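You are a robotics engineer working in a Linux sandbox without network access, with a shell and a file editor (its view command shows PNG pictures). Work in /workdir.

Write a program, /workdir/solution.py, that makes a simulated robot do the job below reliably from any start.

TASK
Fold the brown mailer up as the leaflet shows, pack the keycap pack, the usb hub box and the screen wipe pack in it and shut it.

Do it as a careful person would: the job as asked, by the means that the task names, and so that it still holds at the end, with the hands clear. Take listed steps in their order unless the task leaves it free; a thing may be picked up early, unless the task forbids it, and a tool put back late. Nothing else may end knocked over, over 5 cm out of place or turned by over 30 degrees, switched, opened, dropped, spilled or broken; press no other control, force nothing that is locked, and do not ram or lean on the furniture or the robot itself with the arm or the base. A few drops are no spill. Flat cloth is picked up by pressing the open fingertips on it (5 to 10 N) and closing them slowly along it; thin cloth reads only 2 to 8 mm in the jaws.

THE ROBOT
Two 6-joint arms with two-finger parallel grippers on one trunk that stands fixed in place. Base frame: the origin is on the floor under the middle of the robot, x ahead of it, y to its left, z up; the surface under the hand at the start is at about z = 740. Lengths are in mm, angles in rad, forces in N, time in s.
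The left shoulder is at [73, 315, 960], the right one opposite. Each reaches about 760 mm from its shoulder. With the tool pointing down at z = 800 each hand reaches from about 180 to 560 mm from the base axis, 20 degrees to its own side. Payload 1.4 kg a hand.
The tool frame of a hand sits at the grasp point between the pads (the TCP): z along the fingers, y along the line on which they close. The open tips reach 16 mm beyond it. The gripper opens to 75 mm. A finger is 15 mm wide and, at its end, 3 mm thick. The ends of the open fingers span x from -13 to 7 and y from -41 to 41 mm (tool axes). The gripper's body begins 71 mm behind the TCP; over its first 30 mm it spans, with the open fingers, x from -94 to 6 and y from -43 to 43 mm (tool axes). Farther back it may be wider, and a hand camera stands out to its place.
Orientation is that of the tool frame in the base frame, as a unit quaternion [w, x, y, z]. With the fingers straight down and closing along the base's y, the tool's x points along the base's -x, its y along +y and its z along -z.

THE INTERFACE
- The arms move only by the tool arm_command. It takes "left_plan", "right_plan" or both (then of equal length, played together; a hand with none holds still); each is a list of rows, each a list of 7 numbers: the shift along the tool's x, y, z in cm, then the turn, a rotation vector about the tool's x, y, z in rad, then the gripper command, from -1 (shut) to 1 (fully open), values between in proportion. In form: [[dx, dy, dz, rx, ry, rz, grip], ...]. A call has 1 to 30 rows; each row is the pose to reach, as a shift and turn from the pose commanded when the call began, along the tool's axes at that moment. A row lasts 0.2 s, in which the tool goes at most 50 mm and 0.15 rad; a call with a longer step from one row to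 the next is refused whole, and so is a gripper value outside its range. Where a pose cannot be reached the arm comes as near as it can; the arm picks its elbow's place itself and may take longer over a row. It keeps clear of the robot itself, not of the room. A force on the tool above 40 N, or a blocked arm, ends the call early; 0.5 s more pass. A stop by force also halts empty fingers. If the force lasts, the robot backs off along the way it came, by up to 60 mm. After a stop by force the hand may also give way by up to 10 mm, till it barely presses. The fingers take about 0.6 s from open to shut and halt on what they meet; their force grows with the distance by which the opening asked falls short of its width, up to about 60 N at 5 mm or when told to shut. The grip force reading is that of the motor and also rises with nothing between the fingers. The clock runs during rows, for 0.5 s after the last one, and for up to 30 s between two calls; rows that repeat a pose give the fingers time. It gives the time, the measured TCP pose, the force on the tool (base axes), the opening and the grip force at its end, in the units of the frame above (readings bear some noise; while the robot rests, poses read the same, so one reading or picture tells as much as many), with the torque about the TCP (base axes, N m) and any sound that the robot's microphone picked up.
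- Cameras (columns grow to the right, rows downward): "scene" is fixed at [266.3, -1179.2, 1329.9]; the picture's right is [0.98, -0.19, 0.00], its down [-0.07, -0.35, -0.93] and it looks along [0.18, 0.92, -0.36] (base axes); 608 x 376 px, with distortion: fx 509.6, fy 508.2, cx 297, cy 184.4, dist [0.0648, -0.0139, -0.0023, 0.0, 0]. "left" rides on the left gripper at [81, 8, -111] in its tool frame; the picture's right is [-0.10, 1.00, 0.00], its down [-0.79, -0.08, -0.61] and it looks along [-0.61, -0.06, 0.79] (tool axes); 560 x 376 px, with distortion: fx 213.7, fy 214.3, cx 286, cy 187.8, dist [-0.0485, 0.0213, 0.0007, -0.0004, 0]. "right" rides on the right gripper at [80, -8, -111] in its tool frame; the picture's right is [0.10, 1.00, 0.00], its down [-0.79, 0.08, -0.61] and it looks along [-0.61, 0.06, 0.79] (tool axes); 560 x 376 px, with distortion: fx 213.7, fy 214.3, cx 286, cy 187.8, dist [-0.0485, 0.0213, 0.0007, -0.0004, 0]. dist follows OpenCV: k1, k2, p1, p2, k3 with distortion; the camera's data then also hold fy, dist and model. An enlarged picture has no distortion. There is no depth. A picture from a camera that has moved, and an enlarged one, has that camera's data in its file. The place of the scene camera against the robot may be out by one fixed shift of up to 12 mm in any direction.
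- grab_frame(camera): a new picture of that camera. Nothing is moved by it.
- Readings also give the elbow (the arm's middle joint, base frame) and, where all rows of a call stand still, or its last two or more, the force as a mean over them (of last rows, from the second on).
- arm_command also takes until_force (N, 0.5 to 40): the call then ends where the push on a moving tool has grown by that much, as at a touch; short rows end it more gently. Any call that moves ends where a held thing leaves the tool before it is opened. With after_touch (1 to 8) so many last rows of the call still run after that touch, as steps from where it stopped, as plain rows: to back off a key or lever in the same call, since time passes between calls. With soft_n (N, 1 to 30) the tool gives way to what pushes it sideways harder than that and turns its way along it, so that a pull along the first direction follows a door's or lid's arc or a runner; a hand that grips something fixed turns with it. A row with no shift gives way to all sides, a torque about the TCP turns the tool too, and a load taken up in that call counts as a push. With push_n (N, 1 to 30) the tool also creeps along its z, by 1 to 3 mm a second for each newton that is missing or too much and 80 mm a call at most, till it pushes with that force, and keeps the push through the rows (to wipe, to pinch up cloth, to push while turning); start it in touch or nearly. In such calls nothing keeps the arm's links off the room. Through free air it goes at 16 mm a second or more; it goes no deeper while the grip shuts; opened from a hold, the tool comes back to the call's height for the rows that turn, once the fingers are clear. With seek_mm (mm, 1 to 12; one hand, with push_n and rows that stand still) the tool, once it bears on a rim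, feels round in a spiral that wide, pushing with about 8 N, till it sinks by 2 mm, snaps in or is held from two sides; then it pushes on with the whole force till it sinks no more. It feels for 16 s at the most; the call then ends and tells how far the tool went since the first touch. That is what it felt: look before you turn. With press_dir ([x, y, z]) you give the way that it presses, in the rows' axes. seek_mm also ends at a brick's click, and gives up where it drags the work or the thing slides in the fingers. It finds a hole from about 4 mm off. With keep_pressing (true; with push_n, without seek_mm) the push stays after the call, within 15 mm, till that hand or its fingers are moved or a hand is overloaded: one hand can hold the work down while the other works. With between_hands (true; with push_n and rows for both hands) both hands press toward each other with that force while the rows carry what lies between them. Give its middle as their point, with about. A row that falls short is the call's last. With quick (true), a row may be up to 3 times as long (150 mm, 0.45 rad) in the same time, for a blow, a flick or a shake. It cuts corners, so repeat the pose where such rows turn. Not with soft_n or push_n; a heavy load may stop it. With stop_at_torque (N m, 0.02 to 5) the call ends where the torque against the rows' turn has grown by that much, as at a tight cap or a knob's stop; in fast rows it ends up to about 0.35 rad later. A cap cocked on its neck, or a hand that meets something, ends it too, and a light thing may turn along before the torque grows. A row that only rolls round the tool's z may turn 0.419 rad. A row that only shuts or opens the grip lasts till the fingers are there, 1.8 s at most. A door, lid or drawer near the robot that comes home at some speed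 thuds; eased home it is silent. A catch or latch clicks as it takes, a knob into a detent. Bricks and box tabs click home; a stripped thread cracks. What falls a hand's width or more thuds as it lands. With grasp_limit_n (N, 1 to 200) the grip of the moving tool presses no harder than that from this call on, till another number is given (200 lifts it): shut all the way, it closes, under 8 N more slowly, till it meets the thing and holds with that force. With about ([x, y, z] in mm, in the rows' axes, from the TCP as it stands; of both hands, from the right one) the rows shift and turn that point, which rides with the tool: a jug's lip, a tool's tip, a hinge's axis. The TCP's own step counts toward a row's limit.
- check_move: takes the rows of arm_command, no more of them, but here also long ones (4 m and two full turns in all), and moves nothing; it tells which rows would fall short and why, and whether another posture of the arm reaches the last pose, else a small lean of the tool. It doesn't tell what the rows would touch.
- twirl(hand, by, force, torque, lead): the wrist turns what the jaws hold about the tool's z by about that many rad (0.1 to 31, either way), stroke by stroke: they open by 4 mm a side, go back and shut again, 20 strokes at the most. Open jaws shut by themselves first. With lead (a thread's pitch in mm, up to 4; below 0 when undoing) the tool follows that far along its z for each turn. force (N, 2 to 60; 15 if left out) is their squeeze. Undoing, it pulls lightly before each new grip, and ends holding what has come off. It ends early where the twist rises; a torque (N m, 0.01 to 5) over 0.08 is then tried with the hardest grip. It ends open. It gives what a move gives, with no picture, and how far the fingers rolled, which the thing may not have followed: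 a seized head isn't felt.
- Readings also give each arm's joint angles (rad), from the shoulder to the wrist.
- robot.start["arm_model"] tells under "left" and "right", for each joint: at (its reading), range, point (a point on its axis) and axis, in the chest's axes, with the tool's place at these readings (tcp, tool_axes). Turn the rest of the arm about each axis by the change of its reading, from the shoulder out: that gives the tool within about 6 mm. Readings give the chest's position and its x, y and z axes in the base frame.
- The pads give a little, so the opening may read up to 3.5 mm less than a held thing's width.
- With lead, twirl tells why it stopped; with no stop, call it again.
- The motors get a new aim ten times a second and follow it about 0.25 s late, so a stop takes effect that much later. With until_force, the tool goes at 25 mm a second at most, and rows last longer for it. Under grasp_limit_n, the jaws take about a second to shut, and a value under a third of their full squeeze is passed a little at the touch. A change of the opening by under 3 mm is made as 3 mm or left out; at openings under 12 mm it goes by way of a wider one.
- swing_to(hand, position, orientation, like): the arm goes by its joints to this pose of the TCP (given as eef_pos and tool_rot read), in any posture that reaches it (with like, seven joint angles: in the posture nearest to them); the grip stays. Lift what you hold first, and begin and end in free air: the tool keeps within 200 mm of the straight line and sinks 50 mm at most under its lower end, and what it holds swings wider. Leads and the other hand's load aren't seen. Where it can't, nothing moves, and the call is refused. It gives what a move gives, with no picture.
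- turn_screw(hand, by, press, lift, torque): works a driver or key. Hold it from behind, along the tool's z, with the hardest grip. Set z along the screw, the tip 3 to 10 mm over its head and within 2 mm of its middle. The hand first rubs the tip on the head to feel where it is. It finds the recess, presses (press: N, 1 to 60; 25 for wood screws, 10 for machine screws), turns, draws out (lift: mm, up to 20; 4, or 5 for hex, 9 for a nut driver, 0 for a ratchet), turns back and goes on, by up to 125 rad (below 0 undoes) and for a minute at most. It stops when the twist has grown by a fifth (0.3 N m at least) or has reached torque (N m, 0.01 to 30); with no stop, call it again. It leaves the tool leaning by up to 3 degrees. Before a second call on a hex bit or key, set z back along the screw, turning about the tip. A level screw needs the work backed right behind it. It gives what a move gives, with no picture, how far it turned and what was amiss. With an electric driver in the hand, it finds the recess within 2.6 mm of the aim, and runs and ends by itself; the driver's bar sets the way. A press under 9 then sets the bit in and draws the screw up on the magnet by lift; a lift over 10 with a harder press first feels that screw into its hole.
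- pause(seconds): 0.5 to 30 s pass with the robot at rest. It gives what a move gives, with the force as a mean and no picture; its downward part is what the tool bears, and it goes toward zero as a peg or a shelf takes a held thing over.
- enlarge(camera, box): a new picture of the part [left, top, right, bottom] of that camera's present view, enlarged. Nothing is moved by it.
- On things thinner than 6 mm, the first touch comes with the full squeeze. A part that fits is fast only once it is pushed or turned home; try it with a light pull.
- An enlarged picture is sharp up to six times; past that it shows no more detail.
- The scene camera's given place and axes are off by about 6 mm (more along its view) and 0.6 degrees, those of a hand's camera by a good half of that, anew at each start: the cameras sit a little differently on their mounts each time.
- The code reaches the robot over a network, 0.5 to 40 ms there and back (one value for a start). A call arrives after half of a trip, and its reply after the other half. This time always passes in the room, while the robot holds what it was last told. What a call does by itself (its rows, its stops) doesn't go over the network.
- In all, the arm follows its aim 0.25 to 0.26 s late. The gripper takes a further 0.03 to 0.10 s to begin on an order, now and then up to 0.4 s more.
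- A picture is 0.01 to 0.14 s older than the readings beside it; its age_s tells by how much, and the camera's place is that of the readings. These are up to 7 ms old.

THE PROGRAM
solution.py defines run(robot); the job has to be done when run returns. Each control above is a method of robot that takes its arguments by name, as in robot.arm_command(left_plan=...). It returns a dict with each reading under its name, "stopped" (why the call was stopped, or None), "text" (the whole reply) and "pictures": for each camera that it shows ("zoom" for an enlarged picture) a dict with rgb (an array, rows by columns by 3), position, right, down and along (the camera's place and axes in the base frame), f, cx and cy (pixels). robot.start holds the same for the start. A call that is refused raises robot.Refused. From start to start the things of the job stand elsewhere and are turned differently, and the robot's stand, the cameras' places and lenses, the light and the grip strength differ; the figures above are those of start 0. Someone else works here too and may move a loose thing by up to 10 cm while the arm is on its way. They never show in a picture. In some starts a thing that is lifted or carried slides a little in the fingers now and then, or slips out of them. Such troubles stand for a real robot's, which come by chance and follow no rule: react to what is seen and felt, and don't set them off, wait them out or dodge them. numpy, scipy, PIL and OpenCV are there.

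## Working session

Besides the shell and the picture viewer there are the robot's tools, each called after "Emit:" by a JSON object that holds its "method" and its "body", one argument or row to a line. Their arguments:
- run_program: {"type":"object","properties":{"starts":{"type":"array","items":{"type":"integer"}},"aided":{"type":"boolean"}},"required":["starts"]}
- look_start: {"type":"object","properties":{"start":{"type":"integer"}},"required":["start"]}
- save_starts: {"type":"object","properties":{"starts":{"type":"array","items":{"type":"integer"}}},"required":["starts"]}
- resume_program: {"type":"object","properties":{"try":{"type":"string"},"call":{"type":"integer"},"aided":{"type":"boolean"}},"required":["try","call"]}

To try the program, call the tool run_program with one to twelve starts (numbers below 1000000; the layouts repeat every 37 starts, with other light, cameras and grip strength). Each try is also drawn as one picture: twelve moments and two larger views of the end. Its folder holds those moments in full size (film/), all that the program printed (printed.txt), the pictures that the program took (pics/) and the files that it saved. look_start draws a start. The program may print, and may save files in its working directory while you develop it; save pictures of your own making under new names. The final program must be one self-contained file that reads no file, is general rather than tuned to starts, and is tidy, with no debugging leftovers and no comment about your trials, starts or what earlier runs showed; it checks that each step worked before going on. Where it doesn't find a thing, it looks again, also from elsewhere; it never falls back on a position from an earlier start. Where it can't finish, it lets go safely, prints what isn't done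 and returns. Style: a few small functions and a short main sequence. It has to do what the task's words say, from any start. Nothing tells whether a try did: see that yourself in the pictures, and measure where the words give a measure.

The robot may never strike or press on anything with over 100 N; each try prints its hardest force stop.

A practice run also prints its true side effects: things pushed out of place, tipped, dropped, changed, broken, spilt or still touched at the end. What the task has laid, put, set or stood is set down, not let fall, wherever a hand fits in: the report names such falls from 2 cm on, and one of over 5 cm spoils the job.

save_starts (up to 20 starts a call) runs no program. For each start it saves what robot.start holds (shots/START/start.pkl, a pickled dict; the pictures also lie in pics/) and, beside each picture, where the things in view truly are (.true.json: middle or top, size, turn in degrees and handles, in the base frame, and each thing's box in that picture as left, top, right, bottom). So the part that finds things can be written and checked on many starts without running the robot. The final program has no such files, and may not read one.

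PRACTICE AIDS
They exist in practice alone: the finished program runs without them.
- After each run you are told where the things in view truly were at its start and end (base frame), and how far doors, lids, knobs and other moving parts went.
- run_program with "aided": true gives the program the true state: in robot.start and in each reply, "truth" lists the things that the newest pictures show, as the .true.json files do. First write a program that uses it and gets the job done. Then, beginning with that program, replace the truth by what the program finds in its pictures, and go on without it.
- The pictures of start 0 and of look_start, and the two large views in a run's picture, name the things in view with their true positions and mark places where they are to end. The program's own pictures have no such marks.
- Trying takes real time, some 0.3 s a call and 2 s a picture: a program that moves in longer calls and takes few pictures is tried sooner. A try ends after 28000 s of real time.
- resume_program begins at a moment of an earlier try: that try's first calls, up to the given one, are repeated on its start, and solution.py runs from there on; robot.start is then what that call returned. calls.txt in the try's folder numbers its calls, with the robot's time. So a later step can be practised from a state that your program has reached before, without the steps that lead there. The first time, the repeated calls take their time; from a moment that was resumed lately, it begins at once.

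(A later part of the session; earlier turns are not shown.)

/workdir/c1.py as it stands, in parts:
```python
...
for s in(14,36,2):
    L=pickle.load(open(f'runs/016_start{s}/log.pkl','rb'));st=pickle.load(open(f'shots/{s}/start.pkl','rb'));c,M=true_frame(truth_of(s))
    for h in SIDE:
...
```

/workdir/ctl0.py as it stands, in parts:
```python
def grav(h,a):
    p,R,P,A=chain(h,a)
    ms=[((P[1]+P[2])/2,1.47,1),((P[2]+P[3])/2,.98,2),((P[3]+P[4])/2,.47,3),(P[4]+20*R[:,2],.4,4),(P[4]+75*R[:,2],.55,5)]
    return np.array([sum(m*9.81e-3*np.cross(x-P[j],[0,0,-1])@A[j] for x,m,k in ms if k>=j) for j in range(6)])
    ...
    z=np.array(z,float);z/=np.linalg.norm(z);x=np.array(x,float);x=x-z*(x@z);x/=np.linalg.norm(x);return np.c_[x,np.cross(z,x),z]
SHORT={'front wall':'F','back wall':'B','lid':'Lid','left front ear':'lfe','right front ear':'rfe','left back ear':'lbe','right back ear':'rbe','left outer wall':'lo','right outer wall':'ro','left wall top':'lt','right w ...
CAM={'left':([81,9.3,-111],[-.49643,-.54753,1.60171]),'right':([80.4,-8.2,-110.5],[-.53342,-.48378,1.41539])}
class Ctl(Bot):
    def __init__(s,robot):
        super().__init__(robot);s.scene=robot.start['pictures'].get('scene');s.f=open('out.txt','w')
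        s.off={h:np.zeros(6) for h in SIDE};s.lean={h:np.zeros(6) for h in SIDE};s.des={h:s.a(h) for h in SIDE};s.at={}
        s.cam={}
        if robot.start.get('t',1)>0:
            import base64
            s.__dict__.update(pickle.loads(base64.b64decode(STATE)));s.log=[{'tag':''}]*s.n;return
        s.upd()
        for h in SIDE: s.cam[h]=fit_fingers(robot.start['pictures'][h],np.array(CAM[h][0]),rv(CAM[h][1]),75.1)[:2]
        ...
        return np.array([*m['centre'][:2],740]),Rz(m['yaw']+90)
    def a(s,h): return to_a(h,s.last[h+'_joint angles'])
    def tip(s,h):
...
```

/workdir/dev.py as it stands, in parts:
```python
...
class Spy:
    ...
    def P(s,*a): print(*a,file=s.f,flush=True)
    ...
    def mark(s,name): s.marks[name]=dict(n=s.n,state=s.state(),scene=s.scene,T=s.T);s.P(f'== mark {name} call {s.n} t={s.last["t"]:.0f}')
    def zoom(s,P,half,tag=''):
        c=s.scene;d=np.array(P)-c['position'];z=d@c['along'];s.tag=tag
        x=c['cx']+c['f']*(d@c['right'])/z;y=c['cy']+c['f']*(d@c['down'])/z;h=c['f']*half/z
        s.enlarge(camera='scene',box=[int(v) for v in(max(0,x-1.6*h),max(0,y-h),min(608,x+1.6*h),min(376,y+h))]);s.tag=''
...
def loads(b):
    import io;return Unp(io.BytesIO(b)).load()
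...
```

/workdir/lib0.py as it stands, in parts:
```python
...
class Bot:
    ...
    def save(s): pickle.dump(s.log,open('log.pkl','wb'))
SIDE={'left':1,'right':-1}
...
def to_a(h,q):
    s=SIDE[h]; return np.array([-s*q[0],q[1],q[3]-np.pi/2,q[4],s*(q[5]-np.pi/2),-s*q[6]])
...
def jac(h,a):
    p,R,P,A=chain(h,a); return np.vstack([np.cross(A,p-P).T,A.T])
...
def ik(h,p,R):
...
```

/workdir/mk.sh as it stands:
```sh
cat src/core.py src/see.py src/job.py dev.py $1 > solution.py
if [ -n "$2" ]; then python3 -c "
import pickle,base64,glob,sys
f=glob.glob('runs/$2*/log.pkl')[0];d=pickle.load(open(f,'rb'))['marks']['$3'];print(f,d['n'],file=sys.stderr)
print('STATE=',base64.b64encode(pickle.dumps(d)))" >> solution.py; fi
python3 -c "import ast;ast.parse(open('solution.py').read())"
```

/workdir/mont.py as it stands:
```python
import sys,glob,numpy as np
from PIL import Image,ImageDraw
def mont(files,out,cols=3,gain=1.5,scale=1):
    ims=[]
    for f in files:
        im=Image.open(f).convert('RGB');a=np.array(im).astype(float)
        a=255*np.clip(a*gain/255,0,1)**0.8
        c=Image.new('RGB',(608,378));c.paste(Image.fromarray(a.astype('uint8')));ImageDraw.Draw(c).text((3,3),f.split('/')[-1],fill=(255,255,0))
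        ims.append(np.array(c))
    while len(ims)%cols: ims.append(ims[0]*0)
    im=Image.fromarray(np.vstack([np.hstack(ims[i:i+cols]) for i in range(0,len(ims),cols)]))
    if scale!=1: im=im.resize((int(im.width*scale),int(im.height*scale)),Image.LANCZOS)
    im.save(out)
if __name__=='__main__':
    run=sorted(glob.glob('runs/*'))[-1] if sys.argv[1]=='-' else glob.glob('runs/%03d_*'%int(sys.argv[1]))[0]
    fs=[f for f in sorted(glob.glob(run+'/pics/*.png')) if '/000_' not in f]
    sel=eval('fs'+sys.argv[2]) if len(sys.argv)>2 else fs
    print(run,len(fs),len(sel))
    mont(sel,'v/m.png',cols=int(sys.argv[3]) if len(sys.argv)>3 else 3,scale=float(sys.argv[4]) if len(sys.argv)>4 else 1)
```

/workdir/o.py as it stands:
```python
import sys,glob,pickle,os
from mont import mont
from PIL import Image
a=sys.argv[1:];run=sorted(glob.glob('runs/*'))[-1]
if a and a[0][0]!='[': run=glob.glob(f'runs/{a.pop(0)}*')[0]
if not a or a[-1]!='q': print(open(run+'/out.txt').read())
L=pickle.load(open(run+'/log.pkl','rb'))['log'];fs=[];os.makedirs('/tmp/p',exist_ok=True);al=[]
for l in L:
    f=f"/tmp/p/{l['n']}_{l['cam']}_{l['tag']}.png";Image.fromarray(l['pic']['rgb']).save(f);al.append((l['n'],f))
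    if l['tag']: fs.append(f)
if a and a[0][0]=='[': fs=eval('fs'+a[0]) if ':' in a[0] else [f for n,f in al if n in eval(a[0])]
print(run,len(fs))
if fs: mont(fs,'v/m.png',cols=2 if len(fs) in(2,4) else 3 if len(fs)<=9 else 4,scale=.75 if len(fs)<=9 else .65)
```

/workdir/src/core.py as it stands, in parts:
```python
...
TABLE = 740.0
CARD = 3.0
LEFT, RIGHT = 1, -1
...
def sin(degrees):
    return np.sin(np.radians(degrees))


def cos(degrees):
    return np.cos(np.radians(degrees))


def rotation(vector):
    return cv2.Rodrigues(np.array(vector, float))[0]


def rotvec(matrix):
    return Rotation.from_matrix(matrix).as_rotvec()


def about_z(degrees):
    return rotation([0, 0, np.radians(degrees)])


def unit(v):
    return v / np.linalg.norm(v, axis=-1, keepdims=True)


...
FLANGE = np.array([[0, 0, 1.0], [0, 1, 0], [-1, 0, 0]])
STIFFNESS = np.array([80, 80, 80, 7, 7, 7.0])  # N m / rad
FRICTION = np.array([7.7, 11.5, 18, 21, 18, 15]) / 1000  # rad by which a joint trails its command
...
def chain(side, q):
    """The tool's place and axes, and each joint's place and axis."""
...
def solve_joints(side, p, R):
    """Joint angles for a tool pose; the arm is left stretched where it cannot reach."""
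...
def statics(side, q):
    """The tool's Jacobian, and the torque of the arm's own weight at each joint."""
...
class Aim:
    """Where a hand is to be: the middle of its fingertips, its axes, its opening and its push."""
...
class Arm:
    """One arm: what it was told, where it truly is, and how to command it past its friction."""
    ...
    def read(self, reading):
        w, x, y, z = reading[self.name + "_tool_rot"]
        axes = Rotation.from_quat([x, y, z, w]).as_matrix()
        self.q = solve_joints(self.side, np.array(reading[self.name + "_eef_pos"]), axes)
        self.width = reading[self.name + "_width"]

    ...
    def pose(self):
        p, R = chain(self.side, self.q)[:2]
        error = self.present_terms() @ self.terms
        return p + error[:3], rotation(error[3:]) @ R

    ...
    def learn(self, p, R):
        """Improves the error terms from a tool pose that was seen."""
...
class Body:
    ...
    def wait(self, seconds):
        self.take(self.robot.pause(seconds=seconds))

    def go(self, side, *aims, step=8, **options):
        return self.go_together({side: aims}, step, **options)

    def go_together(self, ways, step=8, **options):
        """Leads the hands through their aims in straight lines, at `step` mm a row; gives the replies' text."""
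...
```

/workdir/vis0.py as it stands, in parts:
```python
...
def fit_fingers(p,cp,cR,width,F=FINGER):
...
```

```bash
cd /workdir && cat > src/see.py <<'E'


# ------------------------------------------------------------- the mailer

def mirrored(half):
    return half + [(u, -v) for u, v in half[::-1]]


def die_cut():
    """The blank's panels (u toward the lid, v to the left): parent, a point of the hinge, its axis, outline."""
    panels = {
        "base": (None, (0, 0), (1, 0), mirrored([(-56.5, 93.3), (56.5, 93.3)])),
        "front": ("base", (-56.5, 0), (0, 1),
                  mirrored([(-56.5, 90), (-119, 90), (-119, 11.5), (-111.2, 7.7), (-108, .1)])),
        "back": ("base", (56.5, 0), (0, -1), mirrored([(56.5, 90), (119.6, 90)])),
        "lid": ("back", (119.6, 0), (0, -1), mirrored([(119.6, 82.3), (229.5, 82.3)])),
        "tuck": ("lid", (229.5, 0), (0, -1),
                 mirrored([(229.5, 77.7), (265.7, 76.6), (275, 73.6), (282.2, 66.6), (285.8, 56.5)]))}
    sided = {
        "front ear": ("front", [(-116.7, 90), (-115.3, 117), (-101.2, 141.8), (-63, 141.8), (-59.5, 138), (-59.5, 90)]),
        "back ear": ("back", [(59.5, 90), (59.5, 138), (63, 141.8), (101.2, 141.8), (115.3, 117), (116.7, 90)]),
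        "outer": ("base", [(-57.5, 93.3), (-57.5, 156.3), (57.5, 156.3), (57.5, 93.3)]),
        "top": ("outer", [(-53.8, 156.3), (-53.5, 163.2), (53.5, 163.2), (53.8, 156.3)]),
        "inner": ("top", [(-53.5, 163.2), (-50.5, 223.3), (-41, 223.4), (-39, 225.5), (-21, 225.5), (-19, 223.4),
                          (19, 223.4), (21, 225.5), (39, 225.5), (41, 223.4), (50.5, 223.3), (53.5, 163.2)]),
        "wing": ("lid", [(123, 82.3), (127.9, 99.8), (136.2, 111.3), (152.2, 125.1), (168.9, 135.3),
                         (203.2, 135.3), (222.9, 82.3)])}
    for side in (LEFT, RIGHT):
        for name, (parent, outline) in sided.items():
            panels[name, side] = (parent if parent in panels else (parent, side), (0, side * outline[0][1]),
                                  (side, 0), [(u, side * v) for u, v in outline])
    return panels


def cut_edges(panels, spacing=3):
    """Points along the blank's cut edges: their panel, place, and outward direction."""
    outlines = [np.float32(panel[3]) for panel in panels.values()]
    found = []
    for number, outline in enumerate(outlines):
        turn = np.sign(cv2.contourArea(outline, True))
        for a, b in zip(outline, np.roll(outline, -1, 0)):
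            length = np.linalg.norm(b - a)
            out = turn * np.array([b[1] - a[1], a[0] - b[0]]) / length
            for along in np.linspace(1.5, length - 1.5, int(length / spacing) * (length > 7)):
                point = a + (b - a) * along / length
                if all(cv2.pointPolygonTest(o, tuple(map(float, point + 4 * out)), False) < 0 for o in outlines):
                    found.append((number, (*point, 0), (*out, 0)))
    return [np.array(column) for column in zip(*found)]


PANELS = die_cut()
EDGE_PANEL, EDGE_POINT, EDGE_OUT = cut_edges(PANELS)


class Mailer:
    """Where the mailer stands, and the angle of each of its creases."""

    def __init__(self, x, y, turn, folds=None):
        self.centre, self.turn, self.axes = np.array([x, y, TABLE]), turn, about_z(turn)
        self.folds = dict(folds or dict.fromkeys(PANELS, 0.0))

    def world(self, point):
        return self.centre + np.asarray(point) @ self.axes.T

    def local(self, point):
        return (point - self.centre) @ self.axes

    def changed(self, shift=(0, 0, 0), folds=()):
        return Mailer(*self.centre[:2] + shift[:2], self.turn + shift[2], {**self.folds, **dict(folds)})

    def frames(self):
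        """Turn and shift that take each panel's middle plane from the flat blank to the room."""
        frames = {None: (self.axes, self.centre + [0, 0, CARD / 2])}
        for name, (parent, point, axis, _) in PANELS.items():
            R, t = frames[parent]
            hinge, fold = np.array([*point, 0]), rotation(np.radians(self.folds[name]) * np.array([*axis, 0]))
            frames[name] = (R @ fold, t + R @ (hinge - fold @ hinge))
        return [np.array([frames[name][k] for name in PANELS]) for k in (0, 1)]

    def edges(self, eye):
        """The cut edges' points on the face that is turned to the eye, and their outward directions and normals."""
        R, t = (each[EDGE_PANEL] for each in self.frames())
        points, normals = np.einsum("nij,nj->ni", R, EDGE_POINT) + t, R[:, :, 2]
        normals = normals * np.sign(((eye - points) * normals).sum(1))[:, None]
        return points + normals * CARD / 2, np.einsum("nij,nj->ni", R, EDGE_OUT), normals


# ------------------------------------------------------------------ seeing

class View:
    """A picture and the place of its camera."""

    def __init__(self, picture):
        self.rgb = cv2.GaussianBlur(picture["rgb"].astype(np.float32), (0, 0), .7)
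        self.grey, self.brown = self.rgb.mean(2), self.rgb[..., 0] - self.rgb[..., 2]
        self.focal = np.array([picture["f"], picture.get("fy", picture["f"])])
        self.middle, self.dist = np.array([picture["cx"], picture["cy"]]), picture.get("dist", np.zeros(5))
        u, _, vt = np.linalg.svd(np.array([picture["right"], picture["down"], picture["along"]]).T)
        self.eye, self.axes = np.array(picture["position"], float), u @ vt

    def project(self, points, nudge=np.zeros(6)):
        """Pixels of points; `nudge` shifts (mm) and turns (5 mrad) the camera."""
        d = (points - self.eye - nudge[:3]) @ (rotation(nudge[3:] / 200) @ self.axes)
        x, y = np.moveaxis(np.clip(d[..., :2] / np.maximum(d[..., 2:], 1), -2, 2), -1, 0)
        k1, k2, p1, p2, k3 = self.dist
        r = x * x + y * y
        gain = 1 + k1 * r + k2 * r ** 2 + k3 * r ** 3
        bent = [x * gain + 2 * p1 * x * y + p2 * (r + 2 * x * x), y * gain + p1 * (r + 2 * y * y) + 2 * p2 * x * y]
        return self.middle + self.focal * np.stack(bent, -1)

    def nudge(self, nudge):
        self.eye, self.axes = self.eye + nudge[:3], rotation(nudge[3:] / 200) @ self.axes

    def shows(self, pixels, border=4):
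        return ((pixels > border) & (pixels < np.array(self.grey.shape[::-1]) - 1 - border)).all(-1)

    def across(self, points, along, out):
        """Pixels of points on edges, and the picture's directions that lead outward across them."""
        pixels = self.project(points)
        normals = unit((self.project(points + along / 2) - pixels)[:, ::-1] * [-1, 1] + 1e-9)
        return pixels, normals * np.sign(((self.project(points + out / 2) - pixels) * normals).sum(1))[:, None]


def sample(image, pixels):
    return map_coordinates(image, [pixels[..., 1], pixels[..., 0]], order=1, mode="nearest")


def steepest_drop(image, pixels, normals, reach):
    """Where the image falls most steeply within `reach` pixels along each normal, and by how much."""
    steps = np.arange(-reach - 1, reach + 1.01, .25)
    values = sample(image, pixels[:, None] + steps[:, None] * normals[:, None])
    drops, steps = values[:, :-8] - values[:, 8:], steps[4:-4]
    best = drops.max(1)
    weights = np.clip(drops - .6 * best[:, None], 0, None) * (abs(steps - steps[drops.argmax(1), None]) < 2) + 1e-9
    offsets = (weights * steps).sum(1) / weights.sum(1)
    return pixels + offsets[:, None] * normals, best * (abs(offsets) < reach - .3)


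def fit_camera(view, blank, reaches):
    """Moves the view's camera till the flat blank's outline fits the picture; gives the number of points that fit."""
    for reach in reaches:
        points, out, up = blank.edges(view.eye)
        pixels, normals = view.across(points, np.cross(out, up), out)
        found, drop = steepest_drop(view.brown, pixels, normals, reach)
        clear = sample(view.grey, found + 6 * normals) > .8 * sample(view.grey, found - 3 * normals)
        use = (drop > 6) & view.shows(pixels) & clear
        fit = least_squares(
            lambda x: np.r_[((view.project(points[use], x) - found[use]) * normals[use]).sum(1), x * .01 * reach],
            np.zeros(6), loss="cauchy", f_scale=reach / 8)
        view.nudge(fit.x)
    return (abs(fit.fun[:-6]) < 1.2).sum()


FINGER_OUTLINE = np.array([(-30, 1.2, -11), (-7, .3, 16), (6, .2, 16.9), (6, 3.3, 18.3), (6, 8.2, -9.5), (6, 25.5, -51)])


def fit_mount(picture, p, R, width):
    """The hand camera's place and axes in the tool frame, from the outline of the open fingers."""
    view = View(picture)
    view.eye, view.axes = R.T @ (view.eye - p), R.T @ view.axes
    shares = [np.linspace(*s) for s in ((.1, .8, 6), (.15, .7, 5), (.4, .6, 5), (.15, .85, 8), (.1, .7, 10))]
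    outline = FINGER_OUTLINE + [0, width / 2, 0]
    rim = np.array([(a + (b - a) * s, unit(b - a)) for a, b, some in zip(outline, outline[1:], shares) for s in some])
    points, along = np.vstack([rim, rim * [1, -1, 1]]).transpose(1, 0, 2)
    signs, x = np.repeat([1, -1], len(rim))[:, None], np.zeros(6)
    for reach in (10, 6, 3, 2):
        pixels = view.project(points, x)
        normals = unit((view.project(points + along / 5, x) - pixels)[:, ::-1] * [1, -1]) * signs
        image = np.log(view.grey + 10) * 50 if reach > 2 else view.grey
        found, rise = steepest_drop(-image, pixels, normals, reach)
        use = rise > 6
        x = least_squares(
            lambda y: np.r_[((view.project(points[use], y) - found[use]) * normals[use]).sum(1), y[:3] / 10, y[3:] / 4.7],
            x, loss="cauchy", f_scale=max(.5, reach / 5)).x
    view.nudge(x)
    return view.eye, view.axes
E
cat > t2.py <<'E'
exec(open('src/core.py').read()+open('src/see.py').read())
import pickle,vis0
np.set_printoptions(precision=2,suppress=True,linewidth=200)
CAM={'left':([81,9.3,-111],[-.49643,-.54753,1.60171]),'right':([80.4,-8.2,-110.5],[-.53342,-.48378,1.41539])}
E=[]
for s in range(37):
    st=pickle.load(open(f'shots/{s}/start.pkl','rb'))
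    for side in(1,-1):
        a=Arm(side,st);h=a.name;p,R=chain(side,a.q)[:2];e,A=fit_mount(st['pictures'][h],p,R,75.1)
        cp,cR=vis0.fit_fingers(st['pictures'][h],np.array(CAM[h][0]),rotation(CAM[h][1]),75.1)[:2]
        T=np.array([0,0,16]);E.append([*(e-cp),*rotvec(A@cR.T)*1000,*(A.T@(T-e)-cR.T@(T-cp))])
print(np.mean(E,0),np.std(E,0),abs(np.array(E)).max(0),len(EDGE_POINT),abs(a.q-vis0.to_a(h,st[h+'_joint angles'])).max())
exec(open('ctl0.py').read().split('KP=')[0].replace('chain(h','vis0.chain(h'));print(grav(h,a.q),statics(-1,a.q)[1])
E
python3 t2.py
```

```text
[ 0.05  0.04 -0.1  -0.03  0.07  0.07 -0.03 -0.01  0.11] [0.55 0.49 0.94 0.42 0.57 1.42 0.3  0.2  1.1 ] [ 4.71  4.17  8.17  1.88  4.25 11.53  2.57  1.68  9.51] 549 0.002260208047718315
[ 0.    7.98  4.73  0.01 -0.01  0.  ] [ 0.    7.98  4.73  0.01 -0.01  0.  ]
```

```bash
cd /workdir && cat > src/job.py <<'E'


# ------------------------------------------------------------------ the job

def attitude(side, yaw, pitch, roll):
    """Tool axes: camera turned outward by yaw, wrist leant toward the camera by pitch and sideways by roll."""
    lean = rotation(np.radians([-side * roll, 0, 0])) @ rotation(np.radians([0, -pitch, 0]))
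    return about_z(-side * yaw) @ lean @ np.diag([-1.0, 1, -1])


class Job(Body):
    def __init__(self, robot):
        super().__init__(robot)
        self.mailer = None

    def at(self, side, point, angles, width=0, push=(0, 0, 0)):
        """An aim in the mailer's frame, with v counted toward the hand's own side."""
        own = np.array([1, side, 1])
        return Aim(self.mailer.world(own * point), self.mailer.axes @ attitude(side, *angles), width,
                   self.mailer.axes @ (own * push))

    def view(self, side):
        arm = self.arms[side]
        view = View(self.robot.grab_frame(camera=arm.name)["pictures"][arm.name])
        p, R = arm.pose()
        view.eye, view.axes = p + R @ arm.mount[0], R @ arm.mount[1]
        return view

    def calibrate(self, side, reaches):
        arm, view = self.arms[side], self.view(side)
        count = fit_camera(view, self.mailer, reaches)
        R = view.axes @ arm.mount[1].T
        S.P('cal', side, count, view.eye - R @ arm.mount[0] - arm.pose()[0])
        if count > 150:
            arm.learn(view.eye - R @ arm.mount[0], R)
E
cat > x0.py <<'E'
def truepose(b):
    T=S.T;m=T['brown mailer'];an=[np.radians(m['yaw']+90)]
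    for k,o in(('front wall',90),('back wall',-90),('left outer wall',0),('right outer wall',180)):
        if k in S.fresh: an+=[np.arctan2(T[k]['axis'][1],T[k]['axis'][0])-np.radians(o)]*2
    b.mailer=Mailer(*m['centre'][:2],np.degrees(np.angle(np.exp(2j*np.array(an)).sum())/2),b.mailer and b.mailer.folds)
def begin(b):
    truepose(b)
    for s,a in b.arms.items(): a.mount=fit_mount(S.start['pictures'][a.name],*chain(s,a.q)[:2],a.width)
    for i,(p,an) in enumerate([((-60,190,170),(45,15,0)),((0,230,110),(90,25,0)),((-90,130,90),(0,15,15)),((20,150,70),(110,10,-10))]):
        b.go_together({s:[b.at(s,p,an,75)] for s in(1,-1)},step=40)
        for s in(1,-1): b.calibrate(s,(12,8,5,3,3) if i else (24,24,16,10,6,3,3))
    S.mark('cal')
E
cat > x1.py <<'E'
def test(b):
    begin(b);at=b.at
    H=(90,30,0)
    b.go(1,at(1,(50,65,30),H,70),step=30);b.go(1,at(1,(50,65,6),H,70),at(1,(50,65,6),H,70,(0,0,-10)))
    s=-1;A=lambda r:(90,20,r);V=35
    b.go(s,at(s,(-131,V,40),A(0)),step=30);S.mark('pre')
    b.go(s,at(s,(-131,V,2),A(0)),at(s,(-131,V,2),A(0),0,(0,0,-2)),at(s,(-122,V,2),A(0),0,(2,0,-2)),at(s,(-122,V,2),A(0),0,(4,0,-2)),at(s,(-122,V,2),A(0),0,(4,0,-1)),step=5);S.st('in',[-60,0,40,130])
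    b.go(s,at(s,(-122,V,4),A(0),0,(4,0,0)),step=1);S.st('up')
    pt=lambda a,r,t=0:(-56.5-r*cos(a)-t*sin(a),V,2+r*sin(a)-t*cos(a))
    for a in(10,20,35,50):
        b.go(s,at(s,pt(a,65),A(.2*a),0,(4*cos(a),0,-3*sin(a))),step=3);S.st(f'up{a}')
    b.go(s,at(s,pt(65,60,2),A(5),0,(1,0,-1)),step=3);S.st(f'up',[-60,0,40,130])
    for a,r,l in((80,54,-5),(100,48,-15),(120,45,-25),(140,45,-35),(155,45,-35)):
        b.go(s,at(s,pt(a,r,3),A(l),0,(1.5*sin(a),0,1.5*cos(a))),step=5);S.st(f'up{a}',[-60,0,40,130] if a in(100,155) else None)
    b.wait(10);S.st('dwell')
    b.go(s,*[at(s,pt(a,r,3),A(l)) for a,r,l in((140,45,-35),(120,45,-25),(100,48,-15),(75,54,-15),(75,90,-15))]);S.st('rel',[-60,0,40,130]);S.mark('front')
E
cat x0.py x1.py > x.py; sh mk.sh x.py
```

```text
(no output)
```

Emit:
{"method": "run_program", "body": {
  "starts": [14],
  "aided": true
}}

```text
start 14: the program ran to its end; ended at 47 s after 34 calls; force stops 0; side effects: parcel back is still touched; picture: runs/017_start14/film.png
truly, at the start (base frame, mm): brown mailer middle [391.0, -1.0, 741.0], turned -85.0 degrees; keycap pack middle [450.0, 319.0, 749.0], turned -15.0 degrees; brown mailer inside top [395.0, -1.0, 743.0], turned -85.0 degrees; usb hub box middle [552.0, 203.0, 749.0], turned -135.0 degrees; screen wipe pack middle [459.0, -332.0, 748.0], turned -82.0 degrees; brown mailer right front ear middle [314.0, -123.0, 741.0], turned to -0.0 degrees (shut 90.0, open 0.0); brown mailer right outer wall middle [402.0, -126.0, 741.0], turned to -0.0 degrees (shut 90.0, open 0.0); brown mailer front wall middle [304.0, -9.0, 741.0], turned to -0.0 degrees (shut 90.0, open 0.0); brown mailer right wall top middle [404.0, -161.0, 741.0], turned to 0.0 degrees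 (shut 90.0, open 0.0); brown mailer right inner wall middle [407.0, -195.0, 741.0], turned to 0.0 degrees (shut 90.0, open 0.0); brown mailer right back ear middle [487.0, -109.0, 741.0], turned to 0.0 degrees (shut 90.0, open 0.0); brown mailer back wall middle [479.0, 6.0, 741.0], turned to -0.0 degrees (shut 90.0, open 0.0); brown mailer left front ear middle [295.0, 106.0, 741.0], turned to -0.0 degrees (shut 90.0, open 0.0); brown mailer left outer wall middle [381.0, 123.0, 741.0], turned to -0.0 degrees (shut 90.0, open 0.0); brown mailer right lid wing middle [574.0, -92.0, 741.0], turned to 0.0 degrees (shut 90.0, open 0.0); brown mailer left wall top middle [378.0, 158.0, 741.0], turned to 0.0 degrees (shut 90.0, open 0.0)
truly, at the end (base frame, mm): brown mailer middle [396.0, -4.0, 742.0], turned -83.0 degrees; keycap pack middle [450.0, 319.0, 749.0], turned -15.0 degrees; brown mailer inside top [400.0, -3.0, 743.0], turned -83.0 degrees; usb hub box middle [552.0, 203.0, 749.0], turned -135.0 degrees; screen wipe pack middle [459.0, -332.0, 748.0], turned -82.0 degrees; brown mailer left back ear middle [468.0, 121.0, 742.0], turned to 0.0 degrees (shut 90.0, open 0.0); brown mailer left outer wall middle [381.0, 121.0, 742.0], turned to 0.2 degrees (shut 90.0, open 0.0); brown mailer back wall middle [483.0, 7.0, 741.0], turned to -0.0 degrees (shut 90.0, open 0.0); brown mailer left wall top middle [377.0, 155.0, 742.0], turned to -0.0 degrees (shut 90.0, open 0.0); brown mailer front wall middle [309.0, -14.0, 742.0], turned to 0.1 degrees (shut 90.0, open 0.0); brown mailer left inner wall middle [373.0, 189.0, 742.0], turned to -0.0 degrees (shut 90.0, open 0.0); brown mailer right front ear middle [323.0, -128.0, 742.0], turned to 0.0 degrees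 (shut 90.0, open 0.0); brown mailer left lid wing middle [557.0, 121.0, 742.0], turned to 0.0 degrees (shut 90.0, open 0.0); brown mailer left front ear middle [296.0, 101.0, 742.0], turned to 0.0 degrees (shut 90.0, open 0.0); brown mailer lid middle [569.0, 17.0, 741.0], turned to 0.0 degrees (shut 90.0, open 0.0); brown mailer right outer wall middle [410.0, -128.0, 742.0], turned to -0.0 degrees (shut 90.0, open 0.0)
truly, parts that move: brown mailer right front ear turns from 90 (shut) to 0 (open) degrees: -0 at the start, -0 to -0 on the way, 0 at the end; brown mailer right outer wall turns from 90 (shut) to 0 (open) degrees: -0 at the start, -0 to -0 on the way, -0 at the end; brown mailer front wall turns from 90 (shut) to 0 (open) degrees: -0 at the start, -0 to 5.2 on the way, 0.1 at the end; brown mailer right wall top turns from 90 (shut) to 0 (open) degrees: 0 at the start, 0 to 0 on the way, -0 at the end; brown mailer right inner wall turns from 90 (shut) to 0 (open) degrees: 0 at the start, 0 to 0 on the way, -0 at the end; brown mailer right back ear turns from 90 (shut) to 0 (open) degrees: 0 at the start, 0 to 0 on the way, 0 at the end; brown mailer back wall turns from 90 (shut) to 0 (open) degrees: -0 at the start, -0 to 0.8 on the way, -0 at the end; brown mailer left front ear turns from 90 (shut) to 0 (open) degrees: -0 at the start, -0 to -0 on the way, 0 at the end
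```

```bash
cd /workdir && python3 o.py
```

```text
cal 1 384 [-0.4  4.9  0.7]
cal -1 422 [2.8 6.4 2.2]
cal 1 414 [ 2.9 -2.9 -1.7]
cal -1 417 [-2.5 -1.1 -0. ]
cal 1 432 [ 1.1 -1.7  0. ]
cal -1 385 [0.5 1.1 0. ]
cal 1 384 [-1.5 -1.8 -1.1]
cal -1 363 [-0.4  0.7  0.2]
== mark cal call 12 t=10
== mark pre call 15 t=14
in #17 L[49 68 6]e[-1 3 0]w70 R[-119 -34 1]e[3 1 -1]w0 M[1 -1 2]0/0
up #18 L[49 68 6]e[-1 3 0]w70 R[-118 -35 3]e[4 0 -1]w0 M[1 -1 2]0/0
up10 #19 L[50 68 6]e[0 3 0]w70 R[-116 -37 10]e[5 -2 -4]w0 M[4 -2 2]1/1 B=1 F=5
up20 #20 L[50 67 6]e[0 2 0]w70 R[-89 -26 32]e[28 9 8]w0 M[5 -3 2]2/0
up35 #21 L[50 67 6]e[0 2 0]w70 R[-80 -27 41]e[30 8 2]w0 M[5 -3 2]2/0
up50 #22 L[50 67 6]e[0 2 0]w70 R[-74 -31 49]e[24 4 -2]w0 M[5 -3 2]2/0
up #24 L[50 67 6]e[0 2 0]w70 R[-72 -35 54]e[12 0 -2]w0 M[5 -3 2]2/0
up80 #25 L[50 67 6]e[0 2 0]w70 R[-56 -31 58]e[13 4 3]w0 M[5 -3 2]2/0
up100 #27 L[50 67 6]e[0 2 0]w70 R[-41 -34 53]e[10 1 3]w0 M[5 -3 2]2/0
up120 #28 L[50 67 6]e[0 2 0]w70 R[-31 -37 44]e[5 -2 2]w0 M[5 -3 2]2/0
up140 #29 L[50 67 6]e[0 2 0]w70 R[-27 -39 30]e[-3 -4 -4]w0 M[5 -3 2]2/0
up155 #31 L[50 68 6]e[0 3 0]w70 R[-20 -37 20]e[-3 -2 -4]w0 M[5 -3 2]2/0
dwell #32 L[50 68 6]e[0 3 0]w70 R[-20 -36 20]e[-3 -1 -3]w0 M[5 -3 2]2/0
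rel #34 L[50 68 6]e[0 3 0]w70 R[-82 -36 90]e[1 -1 1]w0 M[5 -3 2]2/0
== mark front call 34 t=47

runs/017_start14 5
```

View /workdir/v/m.png

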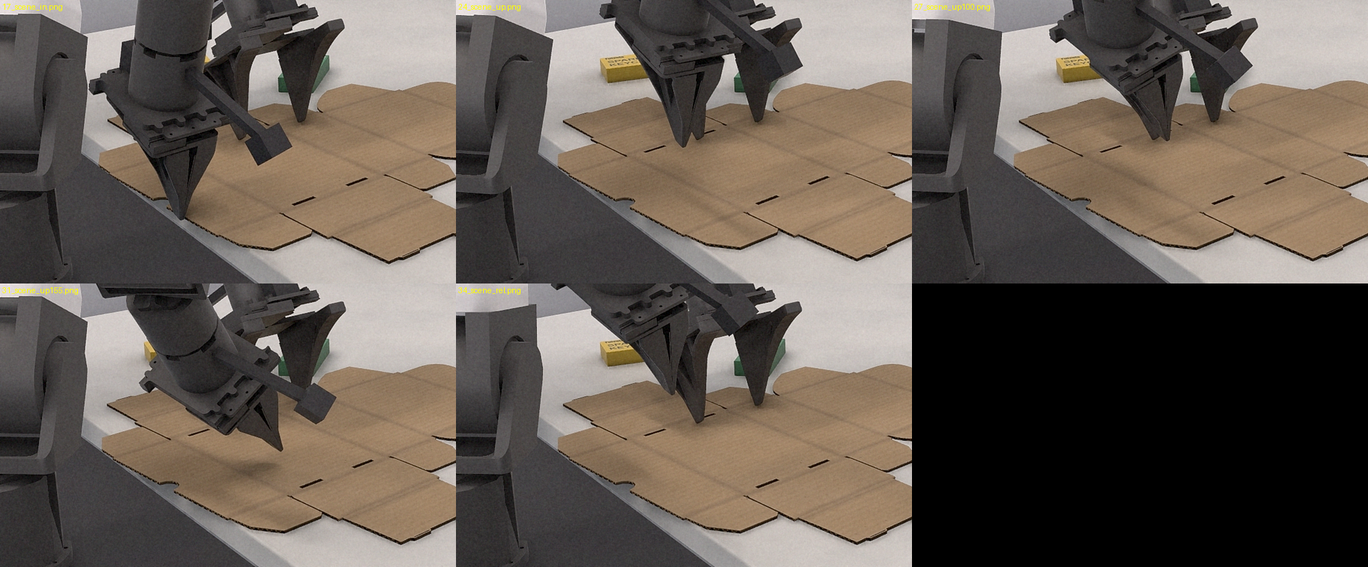

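```bash
cd /workdir && cat > c5.py <<'E'
from lib0 import *
import glob
for pat in('016_start14','016_start2','01[0-3]*'):
    X=[];Y=[]
    for f in glob.glob(f'runs/{pat}/log.pkl'):
        for l in pickle.load(open(f,'rb')):
            if l.get('tag')!='move': continue
            for h in SIDE:
                r=l['read'];a=to_a(h,r[h+'_joint angles']);c=ik(h,*l['cmd'][h][:2])
                if c is None or abs(c-a).max()<.004: continue
                J=jac(h,a);X.append(c-a);Y.append(J[:3].T@r[h+'_contact_force']/1000+J[3:].T@r[h+'_wrist_torque'])
    X=np.array(X);Y=np.array(Y);k=(X*Y).sum(0)/(X*X).sum(0);print(pat,len(X),k,(Y-X*k).std(0),Y.std(0))
E
python3 c5.py
```

```text
016_start14 146 [  -3.     14.76 -102.92    9.93    0.58   -0.  ] [0.54 0.62 0.9  1.39 0.19 0.18] [0.54 0.68 2.   1.42 0.19 0.18]
016_start2 146 [-58.18   1.08 -79.64  -3.29  -7.68  -0.3 ] [1.26 0.63 0.98 1.1  0.53 0.3 ] [2.38 0.63 1.66 1.07 0.85 0.3 ]
01[0-3]* 170 [-74.14 -63.53 -75.56 -13.25 -11.84 -10.21] [0.55 1.38 0.83 1.01 0.22 0.08] [1.09 2.87 2.11 1.06 0.46 0.19]
```

```bash
cd /workdir && cat > c5.py <<'E'
from lib0 import *
import glob
for f in('runs/013_start14/log.pkl','runs/009_start14/log.pkl'):
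  for i,l in enumerate(pickle.load(open(f,'rb'))[:22]):
    if l.get('tag')!='move': continue
    for h in SIDE:
        r=l['read'];a=to_a(h,r[h+'_joint angles']);c=ik(h,*l['cmd'][h][:2]);J=jac(h,a);J[:3]/=1000
        if h=='left' and i>10: continue
        print(i+1,h[0],((c-a)*1000).round(),'F',r[h+'_contact_force'],r[h+'_wrist_torque'],'tau',J.T@np.r_[r[h+'_contact_force'],r[h+'_wrist_torque']])
E
python3 c5.py
```

```text
9 l [-2. 75. 37. 29. 16. 14.] F [-1.2, 1.8, 16.4] [0.09, 0.06, 0.13] tau [ 0.29 -4.78 -2.37 -0.22 -0.29 -0.19]
9 r [ -6.  38.  15. -55. -28. -14.] F [-2.4, 0.8, 7.1] [-0.04, 0.06, -0.03] tau [ 0.38 -1.74  0.1   1.11  0.52  0.23]
10 l [-2. 75. 37. 29. 16. 14.] F [-0.6, 1.2, 17.8] [0.14, -0.01, 0.18] tau [ 0.33 -5.42 -3.04 -0.51 -0.24 -0.18]
10 r [  4. -28.   9. -17. -15.  18.] F [7.2, 2.4, -2.2] [0.04, 0.13, 0.09] tau [-0.26 -0.65 -2.66 -1.81 -0.08 -0.01]
11 l [-2. 75. 37. 29. 14. 14.] F [0.2, 0.9, 17.4] [0.16, -0.03, 0.11] tau [ 0.38 -5.46 -3.32 -0.69 -0.17 -0.07]
11 r [ 17.  25. -30. -48.  71.  34.] F [-4.9, -7.4, 4.3] [-0.06, -0.11, 0.12] tau [-1.08  0.31  2.62  1.99 -0.79 -0.43]
12 r [ 17. -35. -26. -40.  71.  33.] F [-1.3, -5.0, -3.7] [-0.09, -0.07, 0.11] tau [-1.    1.69  1.85  0.59 -0.82 -0.31]
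13 r [ 27. -38. -31. -37.  57.  39.] F [-0.7, -6.5, -5.0] [0.1, -0.06, 0.07] tau [-1.51  2.01  2.03  0.48 -0.9  -0.33]
14 r [ 25. -37. -34. -39.  61.  39.] F [-0.1, -6.7, -3.7] [0.05, -0.06, 0.09] tau [-1.63  1.59  1.76  0.49 -0.97 -0.35]
16 r [ 26.  19. -34. -42.  50.  42.] F [-5.7, -9.9, 1.6] [0.08, -0.02, 0.08] tau [-1.6   1.27  3.68  2.41 -0.87 -0.5 ]
17 r [ 25.  27. -34. -44.  46.  41.] F [-5.4, -9.9, 2.5] [0.07, -0.03, 0.05] tau [-1.65  0.92  3.44  2.44 -0.86 -0.48]
19 r [ 19.  25. -25. -50.  48.  37.] F [-6.0, -9.9, 3.4] [0.06, -0.07, 0.05] tau [-1.51  0.67  3.45  2.64 -0.77 -0.47]
20 r [ 21.  29. -23. -47.  35.  36.] F [-5.6, -8.7, 3.9] [0.09, 0.01, 0.06] tau [-1.21  0.35  2.99  2.51 -0.54 -0.46]
22 r [-11. -30.  15. -22.  26. -24.] F [6.3, 3.9, -2.6] [-0.1, 0.05, -0.08] tau [ 0.18 -0.34 -2.37 -1.8   0.11  0.24]
3 l [ -6.  25.  15. -28.  12. -16.] F [0.9, 0.1, 3.1] [0.03, 0.14, -0.06] tau [ 0.19 -1.17 -0.83 -0.07  0.02  0.06]
3 r [ -8.  20.  16. -19.   7. -16.] F [-0.4, 1.1, 3.2] [-0.04, 0.14, -0.09] tau [ 0.32 -0.85 -0.22  0.4   0.35  0.25]
6 l [ -7.  23.  19. -27. -18.  13.] F [1.5, -0.1, 3.0] [0.15, 0.06, 0.1] tau [ 0.45 -1.26 -1.03 -0.23  0.22 -0.05]
6 r [ -8.  27.   2. -18. -15. -16.] F [-0.8, 1.7, 2.3] [0.08, 0.13, -0.08] tau [ 0.56 -0.46  0.14  0.48  0.49  0.23]
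8 l [ -6.  69.  39. -13.  -6.  14.] F [1.5, -0.3, 12.3] [0.15, 0.08, 0.1] tau [ 0.38 -4.88 -3.04 -0.4   0.08 -0.09]
8 r [ -8.  38.  15. -55. -26. -14.] F [-2.6, 0.7, 7.5] [-0.01, 0.07, -0.05] tau [ 0.33 -1.81  0.14  1.19  0.56  0.25]
10 l [ -6.  69.  39. -13.  -6.  13.] F [0.6, 0.7, 13.6] [0.09, 0.08, 0.08] tau [ 0.45 -5.15 -2.83 -0.14  0.06 -0.08]
10 r [ 14. -19.  12. -27.  28.  19.] F [7.0, -3.4, -1.8] [-0.06, 0.08, 0.09] tau [-1.58 -0.76 -2.34 -1.58 -0.66 -0.22]
12 r [  6. -34.   9.  22.  18.  16.] F [6.5, -1.3, -3.7] [-0.1, -0.11, 0.07] tau [-0.89 -0.17 -2.04 -1.76 -0.54 -0.23]
13 r [ 10. -36.  -1.  17.  15.  13.] F [4.0, -1.7, -5.0] [-0.1, -0.09, 0.05] tau [-0.86  0.81 -0.87 -1.28 -0.71 -0.24]
15 r [ 10. -41.  -8.   8. -17.  17.] F [2.0, -1.2, -3.9] [0.08, -0.07, 0.05] tau [-0.54  0.9  -0.19 -0.74 -0.39 -0.21]
16 r [ 11. -35. -18.  18. -16.  16.] F [-1.1, -0.7, -4.4] [0.08, -0.12, 0.07] tau [-0.04  1.51  1.01 -0.11 -0.36 -0.24]
18 r [ 10. -39. -17.  17. -21.  14.] F [-0.1, -0.9, -3.6] [0.07, -0.13, 0.11] tau [-0.18  1.12  0.6  -0.25 -0.37 -0.27]
19 r [ 10. -39. -15.  10. -14.  19.] F [-1.0, -1.3, -3.8] [0.11, -0.08, 0.08] tau [-0.19  1.37  1.06  0.04 -0.36 -0.24]
20 r [ 10.  25. -23. -19. -17.  15.] F [-8.5, -3.5, -0.7] [0.06, 0.04, 0.1] tau [ 0.58  1.19  3.03  2.03 -0.04 -0.22]
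22 r [-11.  27. -22.  21. -10. -18.] F [-9.1, 1.7, 0.2] [0.07, -0.07, -0.11] tau [0.96 0.55 2.54 1.95 0.22 0.14]
```

```bash
cd /workdir && sed -i 's/80, 80, 80, 7, 7, 7.0/80, 80, 80, 10, 10, 10.0/' src/core.py && cat > x1.py <<'E'
def test(b):
    at=b.at
    H=(90,20,8)
    b.go(1,at(1,(15,-25,30),H,0),step=30);b.go(1,at(1,(15,-25,6),H,0),at(1,(15,-25,6),H,0,(0,0,-14)))
    s=-1;V=28
    for name,W,roll,F in(('pad',40,-7,2),('pad',40,-7,3),('pad',40,-7,5),('out',0,-6,3),('out',0,-6,5)):
        truepose(b);A=(90,0,roll)
        o=W/2 if W else -3;z=o*sin(-roll)+.5 if W else .5
        P=lambda u,h,f:at(s,(u+o,V,h+z),A,W,f)
        b.go(s,P(-128,30,(0,0,0)),step=30)
        b.go(s,P(-128,0,(0,0,0)),P(-128,0,(0,0,-2)),P(-119,0,(2,0,-2)),P(-119,0,(F,0,-2)),P(-119,0,(F,0,-1)),step=5);S.st(f'{name}{F} in',[-110,-25,10,40])
        b.go(s,P(-119,2,(F,0,0)),step=1);S.st('up')
        for a in(6,12,18):
            b.go(s,P(-56.5-62.5*cos(a),62.5*sin(a),(F*cos(a),0,1-F*sin(a))),step=3);S.st(f'up{a}',[-110,-25,10,40] if a==12 else None)
        b.wait(5);S.st('wait')
        b.go(s,P(-135,20,(0,0,0)),step=4);S.st('rel')
E
cat x0.py x1.py > x.py; sh mk.sh x.py 017 cal
```

```text
runs/017_start14/log.pkl 12
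```

Emit:
{"method": "resume_program", "body": {
  "try": "017_start14",
  "call": 12,
  "aided": true
}}

```text
start 14: the program ran to its end; ended at 14 s after 4 calls; force stops 0; side effects: parcel is still touched; picture: runs/018_start14/film.png
truly, at the start (base frame, mm): brown mailer middle [391.0, -1.0, 741.0], turned -85.0 degrees; keycap pack middle [450.0, 319.0, 749.0], turned -15.0 degrees; brown mailer inside top [395.0, -1.0, 743.0], turned -85.0 degrees; usb hub box middle [552.0, 203.0, 749.0], turned -135.0 degrees; screen wipe pack middle [459.0, -332.0, 748.0], turned -82.0 degrees; brown mailer right front ear middle [314.0, -123.0, 741.0], turned to -0.0 degrees (shut 90.0, open 0.0); brown mailer right outer wall middle [402.0, -126.0, 741.0], turned to -0.0 degrees (shut 90.0, open 0.0); brown mailer front wall middle [304.0, -9.0, 741.0], turned to -0.0 degrees (shut 90.0, open 0.0); brown mailer right wall top middle [404.0, -161.0, 741.0], turned to 0.0 degrees (shut 90.0, open 0.0); brown mailer right inner wall middle [407.0, -195.0, 741.0], turned to 0.0 degrees (shut 90.0, open 0.0); brown mailer right back ear middle [487.0, -109.0, 741.0], turned to 0.0 degrees (shut 90.0, open 0.0); brown mailer back wall middle [479.0, 6.0, 741.0], turned to -0.0 degrees (shut 90.0, open 0.0); brown mailer left front ear middle [295.0, 106.0, 741.0], turned to -0.0 degrees (shut 90.0, open 0.0); brown mailer left outer wall middle [381.0, 123.0, 741.0], turned to -0.0 degrees (shut 90.0, open 0.0); brown mailer right lid wing middle [574.0, -92.0, 741.0], turned to 0.0 degrees (shut 90.0, open 0.0); brown mailer left wall top middle [378.0, 158.0, 741.0], turned to 0.0 degrees (shut 90.0, open 0.0)
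truly, at the end (base frame, mm): brown mailer middle [391.0, -1.0, 741.0], turned -85.0 degrees; keycap pack middle [450.0, 319.0, 749.0], turned -15.0 degrees; brown mailer inside top [395.0, -1.0, 743.0], turned -85.0 degrees; usb hub box middle [552.0, 203.0, 749.0], turned -135.0 degrees; screen wipe pack middle [459.0, -332.0, 748.0], turned -82.0 degrees; brown mailer back wall middle [479.0, 6.0, 741.0], turned to 0.0 degrees (shut 90.0, open 0.0); brown mailer right outer wall middle [402.0, -126.0, 741.0], turned to 0.0 degrees (shut 90.0, open 0.0); brown mailer right wall top middle [404.0, -161.0, 741.0], turned to -0.0 degrees (shut 90.0, open 0.0); brown mailer right inner wall middle [407.0, -195.0, 741.0], turned to -0.0 degrees (shut 90.0, open 0.0); brown mailer front wall middle [304.0, -9.0, 741.0], turned to 0.0 degrees (shut 90.0, open 0.0); brown mailer right back ear middle [487.0, -109.0, 741.0], turned to 0.0 degrees (shut 90.0, open 0.0); brown mailer right front ear middle [314.0, -123.0, 741.0], turned to 0.0 degrees (shut 90.0, open 0.0); brown mailer left outer wall middle [381.0, 123.0, 741.0], turned to 0.0 degrees (shut 90.0, open 0.0); brown mailer left back ear middle [468.0, 120.0, 741.0], turned to 0.0 degrees (shut 90.0, open 0.0); brown mailer lid middle [565.0, 13.0, 741.0], turned to -0.0 degrees (shut 90.0, open 0.0); brown mailer left front ear middle [295.0, 106.0, 741.0], turned to 0.0 degrees (shut 90.0, open 0.0)
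truly, parts that move: brown mailer right front ear turns from 90 (shut) to 0 (open) degrees: -0 at the start, -0 to -0 on the way, 0 at the end; brown mailer right outer wall turns from 90 (shut) to 0 (open) degrees: -0 at the start, -0 to -0 on the way, 0 at the end; brown mailer front wall turns from 90 (shut) to 0 (open) degrees: -0 at the start, -0 to -0 on the way, 0 at the end; brown mailer right wall top turns from 90 (shut) to 0 (open) degrees: 0 at the start, 0 to 0 on the way, -0 at the end; brown mailer right inner wall turns from 90 (shut) to 0 (open) degrees: 0 at the start, 0 to 0 on the way, -0 at the end; brown mailer right back ear turns from 90 (shut) to 0 (open) degrees: 0 at the start, 0 to 0 on the way, 0 at the end; brown mailer back wall turns from 90 (shut) to 0 (open) degrees: -0 at the start, -0 to -0 on the way, 0 at the end; brown mailer left front ear turns from 90 (shut) to 0 (open) degrees: -0 at the start, -0 to -0 on the way, 0 at the end
```

```bash
cd /workdir && python3 o.py
```

```text
   ! 15 right hand out of reach, approached as far as the arm can: row 3 (row 3: the arm would meet the other arm; short by 22.0 mm and 0.052 rad)
Traceback (most recent call last):
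  File "solution.py", line 513, in run
    S.body=b;test(b)
             ~~~~^^^
  File "solution.py", line 537, in test
    b.go(s,P(-128,30,(0,0,0)),step=30)
    ~~~~^^^^^^^^^^^^^^^^^^^^^^^^^^^^^^
  File "solution.py", line 228, in go
    return self.go_together({side: aims}, step, **options)
           ~~~~~~~~~~~~~~~~^^^^^^^^^^^^^^^^^^^^^^^^^^^^^^^
  File "solution.py", line 247, in go_together
    raise Trouble(reply["stopped"] or "a move fell short")
sol.Trouble: a move fell short

fail #16 L[10 -24 4]e[-5 1 -2]w0 R[2 -135 77]e[110 -107 44]w60 M[0 0 1]0/0

runs/018_start14 1
```

View /workdir/v/m.png

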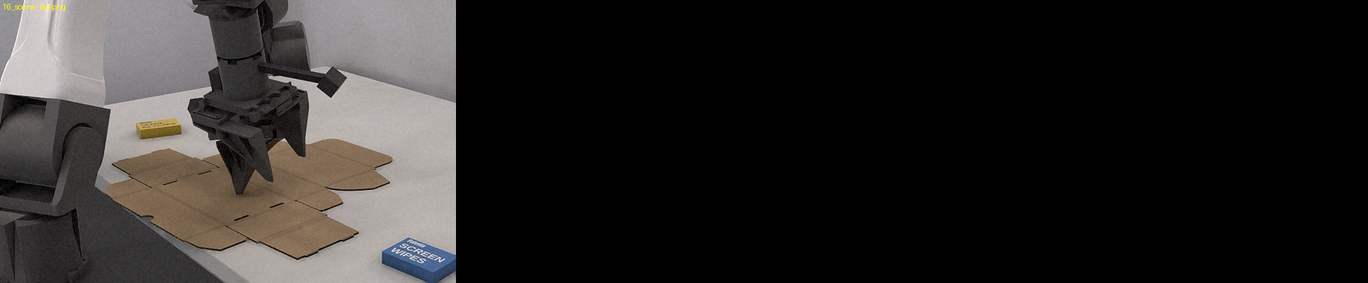

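```bash
cd /workdir && cat > shape.py <<'E'
def _grid(lo,hi,d=12): return np.stack(np.meshgrid(*[np.linspace(a,b,int(abs(b-a)/d)+2) for a,b in zip(lo,hi)]),-1).reshape(-1,3)
_F=np.array([(x,y,z) for z in np.linspace(16,-62,14) for x in np.linspace(np.interp(-z,[-16,28,51,62],[-7,-45,-90,-90]),6,int(3+(16-z)/9)) for y in(0,np.interp(-z,[-16,10,51],[3,8,25])*(1 if x>-20 else .5))])
_RAIL=_grid((-92,-46,-88),(4,46,-68))
def spheres(side,q,w):
    p,R,P,A=chain(side,q);T=lambda X,r:np.c_[p+X@R.T,np.full(len(X),r)];L=lambda a,b,r,n=8:np.c_[np.linspace(a,b,n),np.full(n,r)]
    f=_F+[0,w/2,0];d=unit(P[3]-P[2]);up=np.cross(d,A[2]);k=P[2]+60*(up*.971+d*.238)+45*d
    return dict(finger=T(np.vstack([f,f*[1,-1,1]]),0),rail=T(_RAIL,2),motor=L(P[4],P[4]+50*R[:,2],33,4),wrist=np.vstack([L(P[3],P[4],33,4),L(P[3]-15*A[3],P[3]+15*A[3],33,2)]),
      cam=np.vstack([T(np.linspace([-15,0,-115],[81,8*side,-120],8),7),T(np.array([[90,8*side,-122.]]),19)]),fore=np.vstack([L(k,P[3],30,10),L(P[2],k,38,3)]),upper=L(P[1],P[2],40,10))
def gap(A,B):
    from scipy.spatial.distance import cdist
    return min(((cdist(a[:,:3],b[:,:3])-a[:,3:]-b[:,3]).min(),i,j) for i,a in A.items() for j,b in B.items() if 'upper' not in(i,j))
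E
cat > ld.py <<'E'
exec(''.join(open(f).read() for f in('src/core.py','src/see.py','src/job.py','dev.py','shape.py')))
import glob
from PIL import Image
def runlog(r): return pickle.load(open(glob.glob(f'runs/{r}*/log.pkl')[0],'rb'))
def bright(rgb): return (255*np.clip(rgb*1.5/255,0,1)**.8).astype('uint8')
E
cat > t3.py <<'E'
from ld import *
ims=[]
for r,i in(('017',0),('017',3),('018',0)):
    l=[l for l in runlog(r)['log'] if l['cam']=='scene'][i];st=loads(l['state']);v=View(l['pic']);im=bright(l['pic']['rgb']).copy()
    fit_camera(v,st['mailer'],(40,24,16,8));Z=[]
    for s,a in st['arms'].items():
        sp=spheres(s,solve_joints(s,*a.pose()),a.width);Z.append(sp)
        for k,X in sp.items():
            for x,px in zip(X,v.project(X[:,:3])): cv2.circle(im,tuple(px.astype(int).tolist()),int(x[3]*v.focal[0]/np.linalg.norm(x[:3]-v.eye)),(255,255*(s>0),0),1)
    print(gap(*Z));ims.append(im)
Image.fromarray(np.hstack([cv2.resize(i,(608,378)) for i in ims])).save('v/m.png')
E
python3 t3.py
```

```text
(np.float64(74.98105351541562), 'finger', 'rail')
(np.float64(49.013978218048166), 'rail', 'rail')
(np.float64(3.6080857288818766), 'rail', 'finger')
```

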